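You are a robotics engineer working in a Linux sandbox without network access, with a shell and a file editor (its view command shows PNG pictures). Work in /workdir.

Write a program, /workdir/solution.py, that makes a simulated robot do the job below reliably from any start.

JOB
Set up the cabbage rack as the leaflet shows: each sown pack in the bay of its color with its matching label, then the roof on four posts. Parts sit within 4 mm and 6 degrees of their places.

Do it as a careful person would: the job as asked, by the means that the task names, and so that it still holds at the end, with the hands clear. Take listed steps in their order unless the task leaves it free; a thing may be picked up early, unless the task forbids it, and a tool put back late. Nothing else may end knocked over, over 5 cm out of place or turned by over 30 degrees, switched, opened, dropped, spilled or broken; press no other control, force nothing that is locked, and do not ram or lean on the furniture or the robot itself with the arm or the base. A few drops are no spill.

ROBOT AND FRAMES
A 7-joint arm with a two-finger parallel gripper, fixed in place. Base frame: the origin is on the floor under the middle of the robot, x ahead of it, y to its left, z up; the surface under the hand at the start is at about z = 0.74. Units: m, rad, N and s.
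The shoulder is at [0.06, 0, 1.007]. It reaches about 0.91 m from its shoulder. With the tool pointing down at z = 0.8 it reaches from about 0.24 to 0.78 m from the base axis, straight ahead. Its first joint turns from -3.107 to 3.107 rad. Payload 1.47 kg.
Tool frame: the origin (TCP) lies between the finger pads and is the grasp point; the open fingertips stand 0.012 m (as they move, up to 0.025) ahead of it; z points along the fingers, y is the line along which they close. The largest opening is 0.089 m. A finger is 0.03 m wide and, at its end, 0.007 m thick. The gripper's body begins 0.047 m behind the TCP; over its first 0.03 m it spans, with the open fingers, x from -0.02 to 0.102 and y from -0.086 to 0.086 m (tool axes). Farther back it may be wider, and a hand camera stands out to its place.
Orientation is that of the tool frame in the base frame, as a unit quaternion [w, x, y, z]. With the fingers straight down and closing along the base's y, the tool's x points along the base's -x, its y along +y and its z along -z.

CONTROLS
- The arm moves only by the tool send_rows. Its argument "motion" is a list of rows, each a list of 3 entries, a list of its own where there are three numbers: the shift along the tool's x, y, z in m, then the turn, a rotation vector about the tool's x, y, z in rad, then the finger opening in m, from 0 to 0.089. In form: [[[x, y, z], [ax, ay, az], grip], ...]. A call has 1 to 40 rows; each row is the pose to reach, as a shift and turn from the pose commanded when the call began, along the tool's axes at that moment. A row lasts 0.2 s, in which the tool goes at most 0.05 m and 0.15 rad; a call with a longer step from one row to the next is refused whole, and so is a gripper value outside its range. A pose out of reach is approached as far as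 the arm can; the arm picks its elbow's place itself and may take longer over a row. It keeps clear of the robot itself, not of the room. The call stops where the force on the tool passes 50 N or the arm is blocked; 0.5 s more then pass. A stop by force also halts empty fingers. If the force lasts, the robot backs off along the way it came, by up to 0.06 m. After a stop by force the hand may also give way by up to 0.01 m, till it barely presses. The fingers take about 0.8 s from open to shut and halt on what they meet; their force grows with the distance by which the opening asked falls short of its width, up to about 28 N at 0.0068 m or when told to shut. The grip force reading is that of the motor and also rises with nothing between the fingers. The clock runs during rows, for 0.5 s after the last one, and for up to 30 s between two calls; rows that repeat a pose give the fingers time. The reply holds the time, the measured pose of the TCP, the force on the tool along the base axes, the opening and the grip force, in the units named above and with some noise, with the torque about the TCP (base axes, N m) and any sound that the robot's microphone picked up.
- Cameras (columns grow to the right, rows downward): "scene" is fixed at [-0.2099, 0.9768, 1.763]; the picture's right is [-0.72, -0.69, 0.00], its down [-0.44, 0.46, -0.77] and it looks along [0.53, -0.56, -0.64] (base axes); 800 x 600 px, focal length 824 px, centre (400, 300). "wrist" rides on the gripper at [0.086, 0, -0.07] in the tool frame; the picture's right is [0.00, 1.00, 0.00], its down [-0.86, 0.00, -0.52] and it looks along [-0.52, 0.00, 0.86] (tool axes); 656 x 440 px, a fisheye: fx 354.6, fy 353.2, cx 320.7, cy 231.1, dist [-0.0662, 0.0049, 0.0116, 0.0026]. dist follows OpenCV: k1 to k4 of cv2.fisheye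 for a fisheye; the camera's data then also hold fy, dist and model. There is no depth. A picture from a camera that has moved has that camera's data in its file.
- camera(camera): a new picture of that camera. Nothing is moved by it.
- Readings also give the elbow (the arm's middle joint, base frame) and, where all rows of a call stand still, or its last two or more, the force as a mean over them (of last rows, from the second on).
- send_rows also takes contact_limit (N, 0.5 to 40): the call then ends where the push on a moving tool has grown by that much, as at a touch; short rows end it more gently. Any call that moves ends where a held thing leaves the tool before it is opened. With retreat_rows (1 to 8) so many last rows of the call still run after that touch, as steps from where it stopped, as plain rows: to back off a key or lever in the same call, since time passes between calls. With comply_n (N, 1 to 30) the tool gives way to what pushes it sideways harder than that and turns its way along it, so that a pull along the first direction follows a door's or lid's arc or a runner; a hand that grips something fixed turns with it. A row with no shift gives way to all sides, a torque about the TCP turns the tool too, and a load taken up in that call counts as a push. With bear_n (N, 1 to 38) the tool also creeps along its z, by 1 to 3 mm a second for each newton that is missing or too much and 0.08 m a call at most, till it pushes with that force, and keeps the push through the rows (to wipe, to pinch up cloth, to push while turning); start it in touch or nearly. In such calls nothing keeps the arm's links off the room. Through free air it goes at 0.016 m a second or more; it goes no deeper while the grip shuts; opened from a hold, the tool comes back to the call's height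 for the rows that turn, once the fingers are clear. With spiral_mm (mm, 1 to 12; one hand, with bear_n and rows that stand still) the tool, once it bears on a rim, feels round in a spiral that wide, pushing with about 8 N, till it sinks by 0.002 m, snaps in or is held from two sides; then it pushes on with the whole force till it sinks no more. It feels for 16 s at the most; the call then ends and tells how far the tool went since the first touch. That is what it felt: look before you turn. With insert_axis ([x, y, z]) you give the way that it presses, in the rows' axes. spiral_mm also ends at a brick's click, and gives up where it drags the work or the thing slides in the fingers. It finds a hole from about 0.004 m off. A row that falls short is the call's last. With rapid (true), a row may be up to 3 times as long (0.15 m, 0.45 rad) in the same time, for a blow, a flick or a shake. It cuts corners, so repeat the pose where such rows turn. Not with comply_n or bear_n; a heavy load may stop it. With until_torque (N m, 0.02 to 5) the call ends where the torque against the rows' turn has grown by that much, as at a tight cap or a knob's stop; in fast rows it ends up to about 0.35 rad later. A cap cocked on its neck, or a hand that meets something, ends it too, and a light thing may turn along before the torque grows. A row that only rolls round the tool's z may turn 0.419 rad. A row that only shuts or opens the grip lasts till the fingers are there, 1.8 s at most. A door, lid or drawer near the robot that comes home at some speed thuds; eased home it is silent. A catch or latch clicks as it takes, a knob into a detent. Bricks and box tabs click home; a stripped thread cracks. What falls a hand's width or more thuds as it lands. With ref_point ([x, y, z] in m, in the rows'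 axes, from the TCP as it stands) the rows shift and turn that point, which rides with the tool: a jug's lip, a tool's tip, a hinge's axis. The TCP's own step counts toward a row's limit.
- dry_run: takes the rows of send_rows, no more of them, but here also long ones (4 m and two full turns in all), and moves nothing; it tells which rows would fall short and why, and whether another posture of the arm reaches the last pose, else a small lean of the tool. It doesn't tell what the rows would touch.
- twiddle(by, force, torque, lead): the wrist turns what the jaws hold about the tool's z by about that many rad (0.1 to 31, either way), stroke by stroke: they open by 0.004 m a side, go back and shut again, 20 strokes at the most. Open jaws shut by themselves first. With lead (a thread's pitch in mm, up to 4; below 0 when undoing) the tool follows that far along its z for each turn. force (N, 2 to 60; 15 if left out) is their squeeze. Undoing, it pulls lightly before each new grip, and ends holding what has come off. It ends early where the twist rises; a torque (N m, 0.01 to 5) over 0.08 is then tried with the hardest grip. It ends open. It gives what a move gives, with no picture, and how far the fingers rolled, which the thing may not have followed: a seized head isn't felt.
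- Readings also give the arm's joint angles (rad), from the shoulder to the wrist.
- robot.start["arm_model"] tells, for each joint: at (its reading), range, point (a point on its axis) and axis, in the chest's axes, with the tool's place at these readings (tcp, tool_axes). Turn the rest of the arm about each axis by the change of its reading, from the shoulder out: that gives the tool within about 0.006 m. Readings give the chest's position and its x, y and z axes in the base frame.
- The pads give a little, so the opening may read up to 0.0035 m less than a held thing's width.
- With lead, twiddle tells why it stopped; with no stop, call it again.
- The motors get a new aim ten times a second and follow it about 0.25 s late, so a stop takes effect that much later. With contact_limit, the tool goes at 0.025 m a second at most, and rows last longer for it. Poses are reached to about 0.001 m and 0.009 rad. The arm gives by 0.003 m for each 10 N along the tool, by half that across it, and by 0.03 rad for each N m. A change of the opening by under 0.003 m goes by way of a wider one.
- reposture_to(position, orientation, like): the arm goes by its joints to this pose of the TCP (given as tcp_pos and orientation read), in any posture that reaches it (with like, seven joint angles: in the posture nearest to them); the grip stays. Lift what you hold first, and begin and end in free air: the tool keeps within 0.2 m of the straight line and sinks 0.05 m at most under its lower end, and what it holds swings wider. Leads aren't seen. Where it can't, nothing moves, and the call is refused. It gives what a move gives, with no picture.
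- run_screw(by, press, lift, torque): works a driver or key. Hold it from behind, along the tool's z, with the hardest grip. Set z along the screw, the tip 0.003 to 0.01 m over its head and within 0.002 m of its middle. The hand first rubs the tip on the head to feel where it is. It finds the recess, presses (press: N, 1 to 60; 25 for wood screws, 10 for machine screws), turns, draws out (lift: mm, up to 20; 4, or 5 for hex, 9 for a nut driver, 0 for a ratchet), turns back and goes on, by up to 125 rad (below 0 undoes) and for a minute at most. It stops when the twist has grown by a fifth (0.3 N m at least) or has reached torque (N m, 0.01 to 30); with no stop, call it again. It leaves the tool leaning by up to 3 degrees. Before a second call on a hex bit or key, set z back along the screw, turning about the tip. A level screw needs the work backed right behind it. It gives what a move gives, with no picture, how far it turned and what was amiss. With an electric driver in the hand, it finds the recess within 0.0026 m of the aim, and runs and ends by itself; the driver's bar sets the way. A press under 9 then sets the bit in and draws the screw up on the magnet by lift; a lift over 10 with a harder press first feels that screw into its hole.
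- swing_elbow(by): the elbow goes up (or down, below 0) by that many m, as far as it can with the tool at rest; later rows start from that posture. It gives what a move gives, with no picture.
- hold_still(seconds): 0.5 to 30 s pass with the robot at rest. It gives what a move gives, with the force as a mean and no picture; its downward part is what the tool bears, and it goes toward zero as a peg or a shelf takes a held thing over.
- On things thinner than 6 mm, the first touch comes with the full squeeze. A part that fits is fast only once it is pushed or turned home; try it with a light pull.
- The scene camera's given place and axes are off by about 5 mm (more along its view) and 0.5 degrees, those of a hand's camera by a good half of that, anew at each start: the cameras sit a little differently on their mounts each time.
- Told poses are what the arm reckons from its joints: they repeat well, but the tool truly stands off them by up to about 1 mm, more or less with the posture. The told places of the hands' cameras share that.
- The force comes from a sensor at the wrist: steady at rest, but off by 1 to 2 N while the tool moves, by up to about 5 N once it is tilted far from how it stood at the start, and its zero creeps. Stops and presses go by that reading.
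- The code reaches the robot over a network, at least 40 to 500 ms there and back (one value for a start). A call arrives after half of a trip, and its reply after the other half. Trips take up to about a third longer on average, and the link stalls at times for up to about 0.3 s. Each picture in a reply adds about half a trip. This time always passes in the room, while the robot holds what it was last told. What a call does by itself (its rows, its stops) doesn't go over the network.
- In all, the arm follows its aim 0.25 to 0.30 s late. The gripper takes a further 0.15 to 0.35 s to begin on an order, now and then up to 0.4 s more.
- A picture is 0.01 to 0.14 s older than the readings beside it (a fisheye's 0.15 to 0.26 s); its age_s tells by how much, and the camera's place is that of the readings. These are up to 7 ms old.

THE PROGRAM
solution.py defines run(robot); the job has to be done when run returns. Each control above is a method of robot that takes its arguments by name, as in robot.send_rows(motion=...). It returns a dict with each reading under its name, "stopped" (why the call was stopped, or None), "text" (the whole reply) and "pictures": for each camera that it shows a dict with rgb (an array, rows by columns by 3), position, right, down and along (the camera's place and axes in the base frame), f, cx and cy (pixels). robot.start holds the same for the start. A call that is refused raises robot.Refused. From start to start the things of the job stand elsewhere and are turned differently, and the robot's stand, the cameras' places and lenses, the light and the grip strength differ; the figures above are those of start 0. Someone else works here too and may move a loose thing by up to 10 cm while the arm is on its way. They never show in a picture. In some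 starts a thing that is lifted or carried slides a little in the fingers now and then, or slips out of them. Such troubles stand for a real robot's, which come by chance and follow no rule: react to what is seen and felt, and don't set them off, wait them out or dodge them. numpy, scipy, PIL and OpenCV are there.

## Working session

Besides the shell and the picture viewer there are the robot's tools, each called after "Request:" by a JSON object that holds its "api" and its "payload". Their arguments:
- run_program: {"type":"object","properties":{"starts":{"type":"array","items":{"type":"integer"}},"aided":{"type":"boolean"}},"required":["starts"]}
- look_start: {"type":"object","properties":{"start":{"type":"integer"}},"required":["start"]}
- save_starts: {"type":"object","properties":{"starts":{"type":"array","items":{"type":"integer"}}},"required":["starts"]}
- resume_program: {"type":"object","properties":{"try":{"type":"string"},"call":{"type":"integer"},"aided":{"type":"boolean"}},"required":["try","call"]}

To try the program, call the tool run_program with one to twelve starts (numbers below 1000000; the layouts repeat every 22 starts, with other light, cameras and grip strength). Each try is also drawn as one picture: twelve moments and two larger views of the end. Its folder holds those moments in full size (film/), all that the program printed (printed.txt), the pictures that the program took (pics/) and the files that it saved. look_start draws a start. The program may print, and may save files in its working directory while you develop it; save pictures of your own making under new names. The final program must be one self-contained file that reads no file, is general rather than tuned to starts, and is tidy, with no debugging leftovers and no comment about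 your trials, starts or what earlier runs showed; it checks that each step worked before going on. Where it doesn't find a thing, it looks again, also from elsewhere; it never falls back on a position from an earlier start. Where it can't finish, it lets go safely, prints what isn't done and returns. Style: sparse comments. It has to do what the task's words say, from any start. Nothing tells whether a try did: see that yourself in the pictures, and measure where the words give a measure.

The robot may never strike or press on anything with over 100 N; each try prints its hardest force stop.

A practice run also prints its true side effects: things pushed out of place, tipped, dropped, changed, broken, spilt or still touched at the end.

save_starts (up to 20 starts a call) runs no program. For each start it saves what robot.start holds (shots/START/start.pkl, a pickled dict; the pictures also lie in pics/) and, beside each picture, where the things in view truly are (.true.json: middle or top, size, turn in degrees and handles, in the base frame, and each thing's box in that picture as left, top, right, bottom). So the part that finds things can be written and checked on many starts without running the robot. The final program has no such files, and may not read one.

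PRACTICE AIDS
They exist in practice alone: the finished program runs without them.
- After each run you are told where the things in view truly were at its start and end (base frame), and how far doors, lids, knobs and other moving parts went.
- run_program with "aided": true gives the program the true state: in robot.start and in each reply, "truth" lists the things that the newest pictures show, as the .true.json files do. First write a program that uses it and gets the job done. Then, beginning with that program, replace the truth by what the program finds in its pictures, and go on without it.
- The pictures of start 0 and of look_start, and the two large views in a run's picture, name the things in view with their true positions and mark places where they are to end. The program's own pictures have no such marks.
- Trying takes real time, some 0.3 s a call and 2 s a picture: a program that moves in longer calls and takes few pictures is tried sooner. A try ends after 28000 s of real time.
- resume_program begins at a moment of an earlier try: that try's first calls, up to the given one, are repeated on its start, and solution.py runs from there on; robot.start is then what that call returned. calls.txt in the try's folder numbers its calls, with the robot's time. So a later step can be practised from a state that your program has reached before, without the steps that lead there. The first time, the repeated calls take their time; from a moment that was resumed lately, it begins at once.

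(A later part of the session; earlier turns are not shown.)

View /workdir/tmp/a.png

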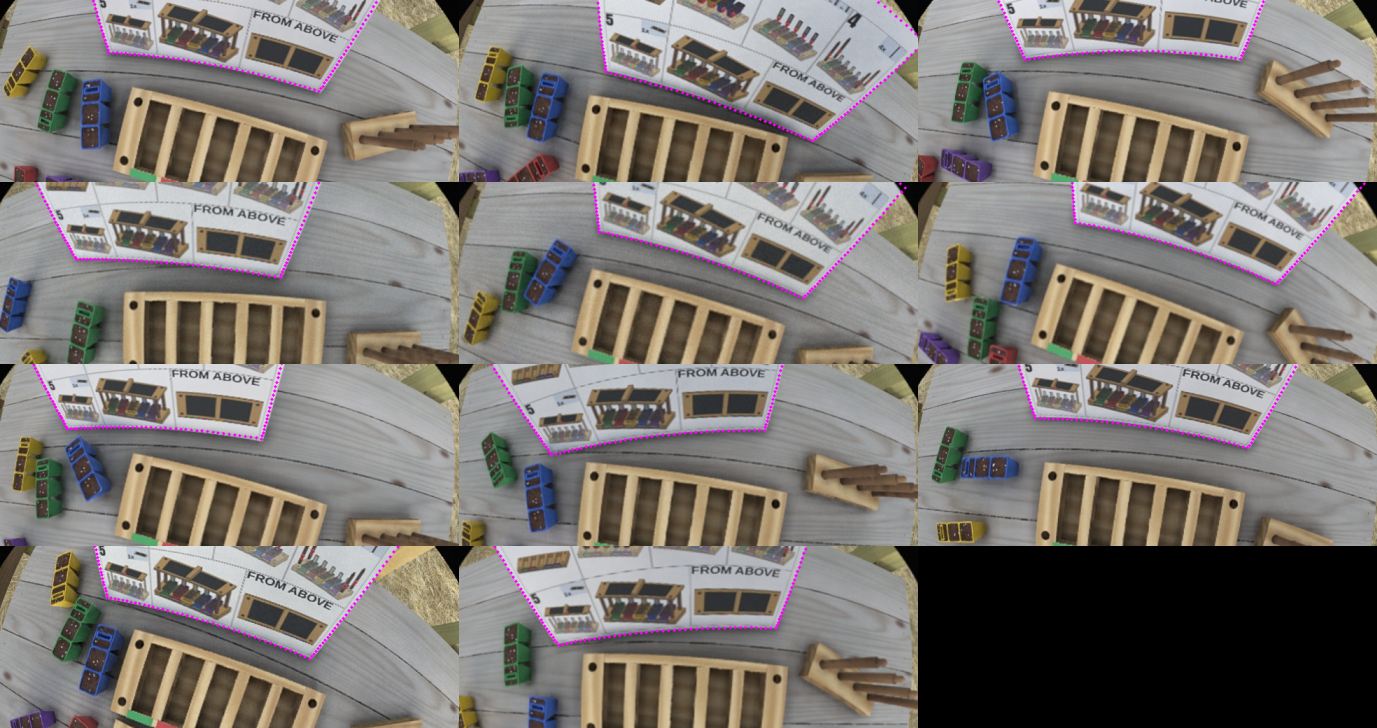

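```bash
cd /workdir && cat build.sh && wc -l src/*.py && cat src/p0_parts.py && cat src/p1_vision.py
```

```text
#!/bin/bash
# ./build.sh | ./build.sh final | ./build.sh RUN_FOLDER CALL (state for resume_program)
cd /workdir
if [ "$1" = final ]; then cat src/p[0-9]*.py | grep -v '# DEV$' > solution.py; else cat src/p[0-9]*.py src/dev.py > solution.py; fi
if [ -n "$2" ]; then echo >> solution.py; echo "_N0[0] = $2" >> solution.py; echo "_RESUME = $(grep "^$2 " runs/$1/states.txt | tail -1 | cut -d' ' -f2-)" >> solution.py; fi
python3 -m py_compile solution.py && wc -l solution.py
    69 src/dev.py
   206 src/p0_parts.py
   398 src/p1_vision.py
   193 src/p1z_skin.py
   184 src/p2_arm.py
   317 src/p3_job.py
   210 src/p3z_plan.py
   405 src/p4_steps.py
  1982 total
"""Sets up the cabbage rack: packs into their bays, labels into the packs, four posts, then the roof."""
import collections
import functools
import itertools
import time

import cv2
import numpy as np
from scipy.spatial import cKDTree
from scipy.spatial.transform import Rotation

# ---------------------------------------------------------------- geometry

TABLE = 0.74
X, Y, UP = np.eye(3)
DEG = np.pi / 180
COLOURS = ('green', 'red', 'yellow', 'blue', 'purple')
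PACKS, LABELS = [colour + ' pack' for colour in COLOURS], [colour + ' label' for colour in COLOURS]
POSTS = ['first post', 'second post', 'third post', 'fourth post']
PARTS = PACKS + LABELS + POSTS + ['roof']
STANDING = ['rack', 'roof', 'post block', 'label block'] + PACKS

# Every part has its origin in the middle of its foot; the rack's +y is its back, a pack's +y its slot end.
RACK_SIZE, BAY_PITCH, RACK_FLOOR, BLOCK_FLOOR = (0.35, 0.15, 0.04), 0.058, 0.01, 0.006
HOLES = [(-0.156, 0.052), (0.156, 0.052), (-0.156, -0.052), (0.156, -0.052)]
PACK_SIZE, CELL_PITCH, SLOT_Y, SLOT_FLOOR = (0.042, 0.124, 0.058), 0.041, 0.0432, 0.022
PACK_TAPER = 0.007
LABEL_SIZE, LABEL_BLOCK_SIZE = (0.022, 0.002, 0.1), (0.172, 0.05, 0.036)
LABEL_SEATS = (-0.064, -0.032, 0.0, 0.032, 0.064)
POST_LENGTH, POST_SHAFT, POST_RADIUS, POST_BLOCK_SIZE = 0.206, 0.185, 0.008, (0.19, 0.07, 0.04)
POST_SIZE = (2 * POST_RADIUS, 2 * POST_RADIUS, POST_LENGTH)
POST_SEATS = (-0.072, -0.024, 0.024, 0.072)
ROOF_SIZE, BAR_SIZE = (0.35, 0.138, 0.012), (0.02, 0.138, 0.034)
LEAFLET_WIDTH, LEAFLET_SLOPE = 0.42, np.array([0.0, 0.148, 0.265])
SIZES = {'rack': RACK_SIZE, 'roof': ROOF_SIZE, 'post block': POST_BLOCK_SIZE, 'label block': LABEL_BLOCK_SIZE,
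         'pack': PACK_SIZE, 'label': LABEL_SIZE, 'post': POST_SIZE}


def kind(name):
    return name if name in SIZES else name.split()[-1]


def colour_of(name):
    return name.split()[0]


def timely(items, seconds):
    """The items, for as long as so much thinking time lasts."""
    end = time.process_time() + seconds
    return itertools.takewhile(lambda _: time.process_time() < end, items)


def wrap(angle):
    return (angle + np.pi) % (2 * np.pi) - np.pi


def unit(v):
    return v / np.linalg.norm(v, axis=-1, keepdims=True)


def heading_vector(angle):
    return np.array([np.cos(angle), np.sin(angle), 0.0])


def heading_of(v):
    return np.arctan2(v[1], v[0])


def turn(vector):
    return cv2.Rodrigues(np.array(vector, float))[0]


def turn_vector(R):
    return Rotation.from_matrix(R).as_rotvec()


def turn_between(a, b):
    axis = np.cross(a, b)
    sine = np.linalg.norm(axis)
    return turn(axis / sine * np.arctan2(sine, a @ b)) if sine > 1e-9 else np.eye(3) if a @ b > 0 else turn(np.pi * X)


class Pose:
    def __init__(self, p, R=np.eye(3)):
        self.p, self.R = np.array(p, float), R

    @staticmethod
    def standing(x, y, yaw, z=TABLE):
        return Pose([x, y, z], turn(yaw * UP))

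    def __call__(self, points):
        return np.asarray(points) @ self.R.T + self.p

    def __matmul__(self, other):
        return Pose(self(other.p), self.R @ other.R)

    def local(self, points):
        return (np.asarray(points) - self.p) @ self.R

    def inverse(self):
        return Pose(-self.p @ self.R, self.R.T)

    def shifted(self, by):
        return Pose(self.p + by, self.R)

    def distance(self, other):
        return np.linalg.norm(self.p - other.p)

    def angle(self, other):
        return np.arccos(np.clip((np.trace(self.R.T @ other.R) - 1) / 2, -1, 1))

    @property
    def yaw(self):
        return heading_of(self.R[:, 0])

    @property
    def tilt(self):
        return np.arccos(np.clip(self.R[2, 2], -1, 1))


def lattice(xs, ys, zs):
    return np.array(list(itertools.product(*map(np.atleast_1d, (xs, ys, zs)))), float)


def span(lo, hi, step):
    return np.linspace(lo, hi, max(2, int(np.ceil((hi - lo) / step)) + 1))


def outline(hx, hy, z, step):
    return np.vstack([lattice(span(-hx, hx, step), (-hy, hy), z), lattice((-hx, hx), span(-hy, hy, step), z)])


def corners_of(size):
    """The low and the high corner of a box that stands on its origin."""
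    return np.array([(-size[0] / 2, -size[1] / 2, 0), (size[0] / 2, size[1] / 2, size[2])])


def box_points(size, step):
    """Points on the sides and the top of a box."""
    hx, hy, h = size[0] / 2, size[1] / 2, size[2]
    return np.vstack([outline(hx, hy, span(0, h, step), step), lattice(span(-hx, hx, step), span(-hy, hy, step), h)])


def circle(r, z, count):
    return np.array([r * heading_vector(a) + z * UP for a in np.arange(count) * 2 * np.pi / count])


def shape_of(what):
    """Points on the outside of a thing, to keep clear of."""
    if what == 'leaflet':
        return np.vstack([lattice(span(-0.215, 0.215, 0.01), *(k * LEAFLET_SLOPE[1:])) for k in span(0, 1, 0.03)])
    if what == 'post':
        return np.vstack([circle(POST_RADIUS if z <= POST_SHAFT else 0.005, z, 8) for z in span(0, POST_LENGTH, 0.005)])
    size = SIZES[what]
    points = box_points(size, 0.005 if what in ('pack', 'label') else 0.008)
    if what == 'pack':
        points = np.vstack([points, points[points[:, 2] == size[2]] * (1, 1, 0)])
        points[:, :2] *= 1 - 2 * PACK_TAPER * (1 - points[:, 2:] / size[2]) / size[:2]
    return np.vstack([points, box_points(BAR_SIZE, 0.008)]) if what == 'roof' else points


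SHAPES = {what: shape_of(what) for what in [*SIZES, 'leaflet']}

# The ways that a part can lie, as its upward direction; the later a group, the more regrasps it takes.
SLOPE = PACK_TAPER / PACK_SIZE[2] * UP
RESTS = {'pack': [[UP], [unit(Y + SLOPE), unit(SLOPE - Y)], [unit(X + SLOPE), unit(SLOPE - X), -UP]],
         'label': [[Y, -Y]], 'post': [list(circle(1, 0, 24))], 'roof': [[UP]]}


def centre_of(name):
    return SIZES[kind(name)][2] / 2 * UP


def on_bench(name, pose):
    return pose.shifted((TABLE - pose(SHAPES[kind(name)])[:, 2].min()) * UP)


def laid(name, pose, up):
    """A pose turned the least way that brings the part's direction `up` upward."""
    R = turn_between(pose.R @ up, UP) @ pose.R
    return Pose(pose(centre_of(name)) - R @ centre_of(name), R)


def fingertip(gap):
    return np.interp(gap, [0.03, 0.05, 0.07, 0.089], [0.025, 0.023, 0.019, 0.012])


@functools.lru_cache
def hand_boxes(gap):
    """The gripper as boxes (low and high corner) in the tool frame; the first eight are the fingers."""
    g, t = gap / 2, fingertip(gap)
    boxes = []
    for wide, inner, outer, back, front in ((0.016, g, g + 0.007, t - 0.017, t), (0.016, g, g + 0.0115, t - 0.037, t - 0.017),
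                                            (0.018, g, g + 0.018, t - 0.052, t - 0.037),
                                            (0.018, g, min(0.086, g + 0.046), -0.055, t - 0.052)):
        boxes += [[(-wide, inner, back), (wide, outer, front)], [(-wide, -outer, back), (wide, -inner, front)]]
    boxes += [[(-0.021, -0.086, -0.08), (0.021, 0.086, -0.047)], [(0.065, -0.025, -0.11), (0.105, 0.025, -0.047)],
              [(0.0, -0.02, -0.16), (0.09, 0.02, -0.09)], [(-0.04, -0.06, -0.17), (0.04, 0.06, -0.08)],
              [(-0.05, -0.05, -0.3), (0.05, 0.05, -0.17)]]
    return np.array(boxes)


def box_corners(box):
    return lattice(*box.T)


# ---------------------------------------------------------------- pictures

# Tones are log(R/G), log(B/G) in a picture whose bench top has been made grey.
TONES = {'green': (-0.68, -0.43), 'red': (0.8, 0.02), 'yellow': (0.13, -0.98), 'blue': (-0.5, 0.63), 'purple': (0.34, 0.72)}
FAINTEST = {'green': 0.25, 'red': 0.42, 'yellow': 0.48, 'blue': 0.3, 'purple': 0.25}
EVEN = 0.4


def ramp(x, zero, one):
    return np.clip((x - zero) / (one - zero), 0, 1)


def bench_grey(rgb):
    """The commonest near-neutral colour of a picture of the bench."""
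    px = cv2.blur(rgb.astype(np.float32), (5, 5))[::3, ::3].reshape(-1, 3) + 1
    a, b = np.log(px[:, 0] / px[:, 1]), np.log(px[:, 2] / px[:, 1])
    ok = (px[:, 1] > 70) & (px[:, 1] < 215) & (abs(a - 0.07) < 0.2) & (abs(b + 0.07) < 0.2)
    counts, edges_a, edges_b = np.histogram2d(a[ok], b[ok], 60, [[-0.2, 0.4], [-0.4, 0.2]])
    i, j = np.unravel_index(cv2.GaussianBlur(counts, (0, 0), 1.5).argmax(), counts.shape)
    return np.median(px[ok & (abs(a - edges_a[i] - 0.005) < 0.03) & (abs(b - edges_b[j] - 0.005) < 0.03)], axis=0)


def sample(image, uv):
    flat = np.clip(uv, -9, 9999).reshape(-1, 2).astype(np.float32)
    count = len(flat)
    grid = np.resize(flat, (count // 1000 + 1, 1000, 2))
    values = cv2.remap(image, grid, None, cv2.INTER_LINEAR, borderValue=0)
    return values.reshape(-1, *image.shape[2:])[:count].reshape(uv.shape[:-1] + image.shape[2:])


class View:
    """One picture with its camera; `fix` corrects the camera's place on its mount."""

    def __init__(self, picture, grey, fix, hand, gap):
        u, _, vt = np.linalg.svd(np.array([picture['right'], picture['down'], picture['along']]).T)
        self.told = Pose(picture['position'], u @ vt)
        self.focal = np.array([picture['f'], picture.get('fy', picture['f'])])
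        self.middle = np.array([picture['cx'], picture['cy']])
        self.dist = picture.get('dist')
        self.correct(fix)
        image = (picture['rgb'].astype(np.float32) + 4) / (grey + 4).astype(np.float32)
        soft = cv2.GaussianBlur(image, (0, 0), 0.7)
        self.a, self.b = np.log(soft[..., 0] / soft[..., 1]), np.log(soft[..., 2] / soft[..., 1])
        value = soft.max(axis=2)
        bench = value[(np.hypot(self.a, self.b) < 0.05) & (value > 0.65) & (value < 1.28)]
        exposure = np.float32(np.median(bench) if bench.size > 5000 else 1)
        self.image, self.value = image / exposure, value / exposure
        self.maps = {}
        self.clear = np.ones(value.shape, np.float32)
        self.expected = np.ones((*value.shape, 2), np.float32) * np.float32([9, 1])
        rows, columns = np.indices(value.shape)
        self.clear[np.hypot(columns - self.middle[0], rows - self.middle[1]) > 0.98 * self.focal[0]] = 0
        for box in hand_boxes(gap)[:None if self.dist is None else 8]:
            self.cover(hand(box_corners(box)))

    def correct(self, fix):
        self.camera = self.told @ Pose(fix[:3], turn(fix[3:]))

    def cover(self, points):
        hull = cv2.convexHull(np.round(self.project(points)).astype(np.int32))
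        cv2.fillConvexPoly(self.clear, hull, 0)
        cv2.polylines(self.clear, [hull], True, 0, 7)

    def expect(self, things):
        """Paints the known things, given as points and a worth: how far they are, and what a colour seen there proves."""
        points = np.vstack([points for points, _ in things])
        worth = np.concatenate([np.full(len(points), float(w)) for points, w in things])
        distance, uv = np.linalg.norm(points - self.camera.p, axis=1), np.round(self.project(points)).astype(int)
        self.expected[:] = 9, 1
        for k in np.argsort(-distance):
            if 0 <= uv[k, 0] < self.clear.shape[1] and 0 <= uv[k, 1] < self.clear.shape[0]:
                cv2.circle(self.expected, uv[k].tolist(), int(0.005 * self.focal[0] / distance[k] + 1), (distance[k], worth[k]), -1)

    def project(self, points):
        q = self.camera.local(points)
        if self.dist is None:
            scale = 1 / np.maximum(q[..., 2], 1e-3)
        else:
            r = np.hypot(q[..., 0], q[..., 1]) + 1e-12
            t = np.minimum(np.arctan2(r, q[..., 2]), 1.5)
            scale = t * np.polyval([*self.dist[::-1], 1], t * t) / r
        return q[..., :2] * scale[..., None] * self.focal + self.middle

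    def sees(self, points, solids=()):
        seen = sample(self.clear, self.project(points)) > 0.99
        for pose, size in solids:
            eye = pose.local(self.camera.p)
            ray = pose.local(points) - eye + 1e-12
            low, high = (corners_of(size)[:, None] - eye) / ray
            enter, leave = np.minimum(low, high).max(axis=1), np.maximum(low, high).min(axis=1)
            seen &= (enter > leave) | ((1 - enter) * np.linalg.norm(ray, axis=1) < 0.002)
        return seen

    def near_tone(self, a, b, radius):
        return ramp(np.hypot(self.a - a, self.b - b), 1.25 * radius, 0.75 * radius)

    def material(self, name):
        """How much each pixel looks like a material, 0 to 1."""
        if name not in self.maps:
            self.maps[name] = self.classify(name).astype(np.float32)
        return self.maps[name]

    def classify(self, name):
        if name in TONES:
            a, b = TONES[name]
            along, across = (self.a * a + self.b * b) / (a * a + b * b), (self.a * b - self.b * a) / (a * a + b * b)
            return (ramp(along, FAINTEST[name], FAINTEST[name] + 0.2) * ramp(abs(across) - 0.25 * along, 0.2, 0.1)
                    * ramp(self.value, 0.2, 0.3))
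        if name.endswith(' rim'):
            return cv2.dilate(self.material(name[:-4]), np.ones((3, 3)))
        if name.endswith(' patch'):
            return np.maximum(cv2.morphologyEx(self.material('white'), cv2.MORPH_CLOSE, np.ones((5, 5))), EVEN) * (1 - self.material(name[:-6]))
        value = self.value
        return {'vivid': lambda: np.max([self.material(c) for c in COLOURS], axis=0),
                'wood': lambda: self.near_tone(0.15, -0.29, 0.15) * ramp(value, 0.75, 0.95),
                'post': lambda: self.near_tone(0.28, -0.28, 0.11) * ramp(value, 1.2, 1.0),
                'timber': lambda: self.near_tone(0.2, -0.3, 0.18),
                'soil': lambda: self.near_tone(0.26, -0.09, 0.22) * ramp(value, 0.85, 0.65),
                'dark': lambda: ramp(value, 0.95, 0.75),
                'panel': lambda: self.near_tone(-0.08, 0.12, 0.11) * ramp(value, 0.95, 0.8),
                'bench': lambda: self.near_tone(0, 0, 0.12) * ramp(value, 0.35, 0.5),
                'white': lambda: self.near_tone(0, 0, 0.13) * ramp(value, 1.12, 1.26)}[name]()

    def share(self, name, points, solids=()):
        """The mean of a material over those of the points that are in sight, or nan."""
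        seen = self.sees(points, solids)
        return sample(self.material(name), self.project(points[seen])).mean() if seen.mean() > 0.3 else np.nan


# ---------------------------------------------------------------- models

BRIGHT, WARM, DARKER = np.ones(3) / 3, np.array([1.0, 0.0, -1.0]), np.array([0.0, -0.5, -0.5])
HIDDEN, SHOWN, ALWAYS = 1, -1, 0


class Model:
    """A part's looks: probes (weight, material, points) to find it by, and edges to measure it by."""

    def __init__(self, symmetric=False, step=0.004):
        self.period, self.step = np.pi if symmetric else 2 * np.pi, step
        self.probes, self.edges, self.solids, self.rods = [], np.zeros((0, 13)), [], []

    def include(self, part, pose, weight):
        self.probes += [(weight * w, material, np.round(pose(points), 3)) for w, material, points in part.probes if w >= 1]
        self.edge(pose(part.edges[:, :3]), part.edges[:, 3:6] @ pose.R.T, part.edges[:, 6:9] @ pose.R.T, part.edges[:, 9:12], part.edges[:, 12:])

    def edges_from(self, eye):
        """The fixed edges and the outlines of the rods (foot, lowest and highest level, radius, if the foot shows)."""
        seen = Model()
        for foot, low, high, r, whole in self.rods:
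            towards, beside = heading_of(eye - foot), np.arccos(min(1.0, r / np.hypot(*(eye - foot)[:2])))
            for side in (-beside, beside):
                out = heading_vector(towards + side)
                seen.edge(foot + r * out + np.outer(span(low, high, 0.005), UP), UP, out, DARKER, ALWAYS)
            if whole:
                out = np.array([heading_vector(towards + a) for a in beside * np.linspace(-0.75, 0.75, 11)])
                seen.edge(foot + r * out + 0.002 * UP, np.cross(UP, out), unit(out - UP), DARKER, ALWAYS)
        return np.vstack([self.edges, seen.edges])

    def solids_at(self, pose):
        return [(pose @ place, size) for place, size in self.solids]

    def probe(self, weight, material, *points):
        self.probes.append((weight, material, np.vstack(points)))

    def edge(self, points, along, outward, contrast, when):
        """An edge over which `contrast` falls; it counts `when` the face beside it is hidden or shown."""
        columns = [np.broadcast_to(c, points.shape) for c in (points, along, outward, contrast)]
        self.edges = np.vstack([self.edges, np.hstack(columns + [np.broadcast_to(when, (len(points), 1))])])

    def rectangle(self, x, y, z, hx, hy, contrast, when, step, hollow=False, corner=0.003):
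        for sign in (-1, 1):
            out = -sign if hollow else sign
            if hx > corner:
                self.edge(lattice(span(x - hx + corner, x + hx - corner, step), y + sign * hy, z), (1, 0, 0), (0, out, 0), contrast, when)
            if hy > corner:
                self.edge(lattice(x + sign * hx, span(y - hy + corner, y + hy - corner, step), z), (0, 1, 0), (out, 0, 0), contrast, when)

    def hole(self, x, y, z, radius, count=20):
        out = circle(1, 0, count)
        self.edge(radius * out + (x, y, z), np.cross(UP, out), -out, BRIGHT, ALWAYS)

    def block(self, size, step):
        self.rectangle(0, 0, size[2], size[0] / 2, size[1] / 2, WARM, HIDDEN, step)
        self.rectangle(0, 0, 0, size[0] / 2, size[1] / 2, WARM, SHOWN, 2 * step)


def rack_model(filled, posts):
    model, top = Model(), RACK_SIZE[2]
    bays = BAY_PITCH * np.arange(-2, 3)
    model.probe(1, 'wood', lattice((-0.168, -0.143, 0.143, 0.168), (-0.03, 0, 0.03), top), lattice(span(-0.16, 0.16, 0.04), 0.068, top))
    model.probe(1, 'vivid', lattice(np.add.outer(bays, (-0.017, 0, 0.017)).ravel(), -0.068, top))
    empty = [x for k, x in enumerate(bays) if k not in filled]
    for x in empty:
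        model.probe(0.2, 'dark', lattice((x - 0.012, x + 0.012), (-0.045, 0, 0.025), top))
        model.rectangle(x, 0, top, 0.0195, 0.0605, BRIGHT, HIDDEN, 0.014, hollow=True)
    model.probe(0.5, 'bench', outline(0.195, 0.095, top / 2, 0.06))
    model.rectangle(0, 0, top, 0.175, 0.075, WARM, HIDDEN, 0.012)
    for k, (x, y) in enumerate(HOLES):
        if k not in posts:
            model.hole(x, y, top, 0.0082)
    return model


def roof_model():
    model, top = Model(symmetric=True), ROOF_SIZE[2]
    model.probe(1.5, 'panel', lattice((-0.125, -0.08, -0.035, 0.035, 0.08, 0.125), (-0.048, 0, 0.048), top))
    model.probe(1, 'wood', lattice((-0.168, -0.142, 0.142, 0.168), (-0.03, 0, 0.03), top),
                lattice((-0.12, -0.06, 0.06, 0.12), (-0.063, 0.063), top), lattice(0, span(-0.05, 0.05, 0.03), BAR_SIZE[2]))
    model.rectangle(0, 0, top, 0.175, 0.069, WARM, HIDDEN, 0.014)
    model.rectangle(0, 0, top, 0.135, 0.057, WARM, HIDDEN, 0.014, hollow=True)
    model.rectangle(0, 0, top - 0.001, 0.135, 0.057, WARM, SHOWN, 0.028, hollow=True)
    for x, y in HOLES:
        model.hole(x, y, top, 0.006, 16)
    return model


def paint_of(colour):
    rgb = np.exp([TONES[colour][0], 0, TONES[colour][1]])
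    return 1.25 * rgb / rgb.max()


def pack_model(colour):
    model, top = Model(step=0.003), PACK_SIZE[2]
    cells = CELL_PITCH * np.arange(-1, 2)
    model.probe(1, colour + ' rim', outline(0.02, 0.061, top, 0.014), lattice((-0.01, 0.01), (-0.0205, 0.0205), top))
    model.probe(1, 'soil', lattice((-0.011, 0, 0.011), np.r_[np.add.outer(cells[:2], (-0.011, 0, 0.011)).ravel(), 0.03], top))
    model.probe(-0.5, colour, lattice((-0.01, 0.01), np.add.outer(cells[:2], (-0.01, 0, 0.01)).ravel(), top))
    model.probe(0.4, colour + ' rim', lattice((-0.01, 0, 0.01), (0.039, 0.048), top))
    rgb = paint_of(colour)
    on_soil, on_grey = 0.7 * unit(rgb - (0.48, 0.37, 0.34)), unit(rgb - rgb.mean())
    for y in cells:
        model.rectangle(0, y, top, 0.0185, 0.0185, on_soil, HIDDEN, 0.004, hollow=True, corner=0.005)
    model.rectangle(0, 0, top, 0.021, 0.062, on_grey, HIDDEN, 0.006, corner=0.005)
    model.rectangle(0, SLOT_Y, top, 0.017, 0.0062, on_soil, HIDDEN, 0.003, corner=0.007)
    model.rectangle(0, SLOT_Y, top, 0.014, 0.0035, on_soil, HIDDEN, 0.003, hollow=True, corner=0.004)
    return model


def label_model(colour, side):
    """The outline of a label, and the white patch on one side of it."""
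    model, rgb, y = Model(), paint_of(colour), side * LABEL_SIZE[1] / 2
    on_grey, on_paint = unit(rgb - rgb.mean()), unit(1.4 - rgb)
    for sign in (-1, 1):
        model.edge(lattice(sign * 0.011, y, span(0.014, 0.096, 0.003)), UP, sign * X, on_grey, ALWAYS)
        model.edge(lattice(sign * 0.009, y, span(0.043, 0.091, 0.003)), UP, sign * X, on_paint, ALWAYS)
        model.edge(lattice(span(-0.007, 0.007, 0.001), y, 0.067 + sign * 0.026), X, sign * UP, on_paint, ALWAYS)
        slant = unit(np.array([sign * 0.007, 0, 0.012]))
        model.edge((sign * 0.004, y, 0) + np.outer(span(0.002, 0.012, 0.001), slant), slant, sign * np.cross(Y, slant), on_grey, ALWAYS)
    return model


def post_block_model(seats):
    model, top = Model(), POST_BLOCK_SIZE[2]
    model.probe(1, 'timber', outline(0.089, 0.029, top, 0.025))
    model.probe(1, 'bench', outline(0.11, 0.052, top / 2, 0.03))
    model.probe(-0.5, 'timber', outline(0.103, 0.043, top, 0.03))
    if len(seats):
        model.probe(len(seats) / 4, 'post', lattice([POST_SEATS[k] for k in seats], 0, (0.08, 0.12, 0.16)))
    model.block(POST_BLOCK_SIZE, 0.006)
    for k in seats:
        model.rods.append((np.array([POST_SEATS[k], 0, 0]), top + 0.003, top + 0.05, POST_RADIUS, False))
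        model.solids.append((Pose([POST_SEATS[k], 0, top + 0.001]), (0.0125, 0.0125, POST_LENGTH - top)))
    for k in set(range(4)) - set(seats):
        model.hole(POST_SEATS[k], 0, top, 0.0082, 12)
    return model


def label_block_model():
    model, top = Model(symmetric=True, step=0.003), LABEL_BLOCK_SIZE[2]
    model.probe(1, 'wood', outline(0.081, 0.02, top, 0.02))
    model.probe(1, 'bench', outline(0.1, 0.04, top / 2, 0.025))
    model.probe(-0.5, 'timber', outline(0.093, 0.032, top, 0.025))
    model.block(LABEL_BLOCK_SIZE, 0.005)
    model.solids = [(Pose([x, 0, BLOCK_FLOOR]), (0.024, 0.008, 0.102)) for x in LABEL_SEATS]
    return model


def post_model():
    model = Model()
    model.rods.append((np.zeros(3), 0.005, POST_SHAFT - 0.005, POST_RADIUS, True))
    model.probe(1, 'post', lattice(0, 0, span(0.03, 0.17, 0.01)))
    return model


def agreement(view, model, pose):
    """The score of `search` for one pose, over the probes that are in sight."""
    solids = model.solids_at(pose)
    shares = [(weight, view.share(material, pose(points), () if material == 'post' else solids)) for weight, material, points in model.probes]
    shares = [(weight, share) for weight, share in shares if not np.isnan(share)]
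    return sum(w * s for w, s in shares) / max(1.5, sum(max(w, 0) for w, _ in shares))


def search(view, model, centre, radius, yaws=None, height=TABLE, taken=()):
    """The level pose near `centre` that agrees best with the model's probes, and its score of at most 1."""
    step = model.step
    yaws = np.arange(0, model.period, 5 * DEG) if yaws is None else yaws
    half = int(radius / step)
    rim = int(max(np.hypot(*points[:, :2].T).max() for _, _, points in model.probes) / step) + 2
    ticks = step * np.arange(-half - rim, half + rim + 1)
    plane = np.dstack(np.meshgrid(centre[0] + ticks, centre[1] + ticks, [0.0], indexing='ij')).reshape(len(ticks), -1, 3)
    total = sum(max(weight, 0) for weight, _, _ in model.probes)
    layers = []
    for weight, material, points in model.probes:
        for z in np.unique(points[:, 2]):
            uv = view.project(plane + (height + z) * UP)
            clear = sample(view.clear, uv) * np.float32(weight / total / len(points))
            layers.append((np.dstack([sample(view.material(material), uv) * clear, np.maximum(clear, 0)]), points[points[:, 2] == z]))
    barred = np.zeros((2 * half + 1,) * 2, np.float32)
    for pose, size in taken:
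        inside = abs(pose.local(plane[rim:-rim, rim:-rim])[..., :2]) < np.array(size[:2]) / 2 + 0.01
        barred[inside.all(axis=2)] = -9
    best, side = (-np.inf, None), 2 * half + 1
    for yaw in yaws:
        sums, R = np.zeros((side, side, 2), np.float32), turn(yaw * UP)
        for layer, points in layers:
            for i, j in np.round(points @ R[:2].T / step).astype(int) + rim:
                sums += layer[i:i + side, j:j + side]
        score = barred + sums[..., 0] / (0.4 + 0.6 * sums[..., 1])
        i, j = np.unravel_index(score.argmax(), score.shape)
        if score[i, j] > best[0]:
            best = score[i, j], Pose.standing(*plane[i + rim, j + rim, :2], yaw, height)
    return best[1], best[0]


def find_edges(view, model, pose, reach):
    """Where the picture shows each edge point in sight: the point, image normal, place along that, and if found."""
    edges = model.edges_from(pose.local(view.camera.p))
    points, outward = pose(edges[:, :3]), edges[:, 6:9] @ pose.R.T
    sight = view.camera.p - points
    distance = np.linalg.norm(sight, axis=1)
    facing = (outward * sight).sum(axis=1) / distance
    uv = view.project(points)
    along = unit(view.project(points + 1e-4 * edges[:, 3:6] @ pose.R.T) - uv + 1e-12)
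    normal = along[:, ::-1] * (1, -1)
    normal *= np.sign(((view.project(points + 1e-4 * outward) - uv) * normal).sum(axis=1))[:, None]
    in_sight = np.min([sample(view.clear, uv + k * normal) for k in (-3, 0, 3)], axis=0) > 0.99
    rows = np.flatnonzero(in_sight & view.sees(points, model.solids_at(pose)) & (edges[:, 12] * (facing - 0.08) <= 0))
    if len(rows) == 0:
        return np.zeros((0, 3)), np.zeros((0, 2)), np.zeros(0), np.zeros(0, bool)
    uv, along, normal = uv[rows], along[rows], normal[rows]
    width = np.maximum(2.0, reach * view.focal[0] / distance[rows])[:, None]
    offsets = np.arange(-np.ceil(width.max()) - 2, np.ceil(width.max()) + 2.1, 0.5)
    line = uv[:, None] + offsets[:, None] * normal[:, None]
    colours = np.mean([sample(view.image, line + k * along[:, None]) for k in (-1, 0, 1)], axis=0)
    profile = np.einsum('nkc,nc->nk', colours, edges[rows, 9:12])
    fall = -cv2.filter2D(profile, -1, np.array([[-0.15, -0.35, -0.3, 0, 0.3, 0.35, 0.15]]))
    peak = (fall >= np.roll(fall, 1, axis=1)) & (fall > np.roll(fall, -1, axis=1)) & (abs(offsets) <= width)
    k = np.clip(np.argmax(peak * fall * (1 - 0.5 * (offsets / width) ** 2), axis=1), 1, len(offsets) - 2)
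    before, at, after = (fall[np.arange(len(rows)), k + d] for d in (-1, 0, 1))
    offset = offsets[k] + 0.25 * (after - before) / np.maximum(2 * at - before - after, 1e-6)
    return edges[rows, :3], normal, (uv * normal).sum(axis=1) + offset, peak[np.arange(len(rows)), k] & (at > 0.04)


ON_BENCH = np.array([0.02, 0.02, 1e-5, 1e-5, 1e-5, 0.2])
LOOSE = np.array([0.01, 0.01, 0.01, 0.1, 0.1, 0.1])
MOUNT = np.array([0.003, 0.003, 0.003, 0.006, 0.006, 0.006])


def fit(views, model, start, freedom=ON_BENCH, reach=0.006, pivot=np.zeros(3), fix=None):
    """Moves a pose till the model's edges lie on the pictures'; gives it and the share of edges that do.

    `freedom` is the doubt in shift and turn along the part's own axes. A `fix` is improved in place."""
    doubt = freedom if fix is None else np.r_[freedom, MOUNT]
    x = np.zeros(6) if fix is None else np.r_[np.zeros(6), fix]

    def place(x):
        if fix is not None:
            for view in views:
                view.correct(x[6:])
        R = turn(x[3:6])
        return start @ Pose(x[:3] + pivot - R @ pivot, R)

    def misses(x, matches):
        pose = place(x)
        return np.concatenate([((view.project(pose(points)) * normal).sum(axis=1) - at)[found]
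                               for view, (points, normal, at, found) in zip(views, matches)])

    for width in (reach, reach, reach / 2, reach / 3, 0.001, 0.001):
        pose = place(x)
        matches = [find_edges(view, model, pose, width) for view in views]
        miss = misses(x, matches)
        if len(miss) < 12:
            return start, 0.0
        slope = np.array([(misses(x + 1e-5 * e, matches) - miss) / 1e-5 for e in np.eye(len(x))]).T
        change = np.zeros(len(x))
        for _ in range(6):
            left = miss + slope @ change
            weight = 1 / (1 + (left / max(0.4, 1.2 * np.median(abs(left)))) ** 2) ** 2
            change = -np.linalg.solve(slope.T * weight @ slope + np.diag(doubt ** -2.0), slope.T * weight @ miss + x / doubt ** 2)
        x = x + change
    miss = misses(x, matches)
    if fix is not None:
        fix[:] = x[6:]
    slack = max(1.0, 0.0005 * views[0].focal[0] / np.linalg.norm(views[0].camera.p - start(pivot + 0.04 * UP)))
    return place(x), (abs(miss) < slack).sum() / max(40, sum(len(m[0]) for m in matches))
```

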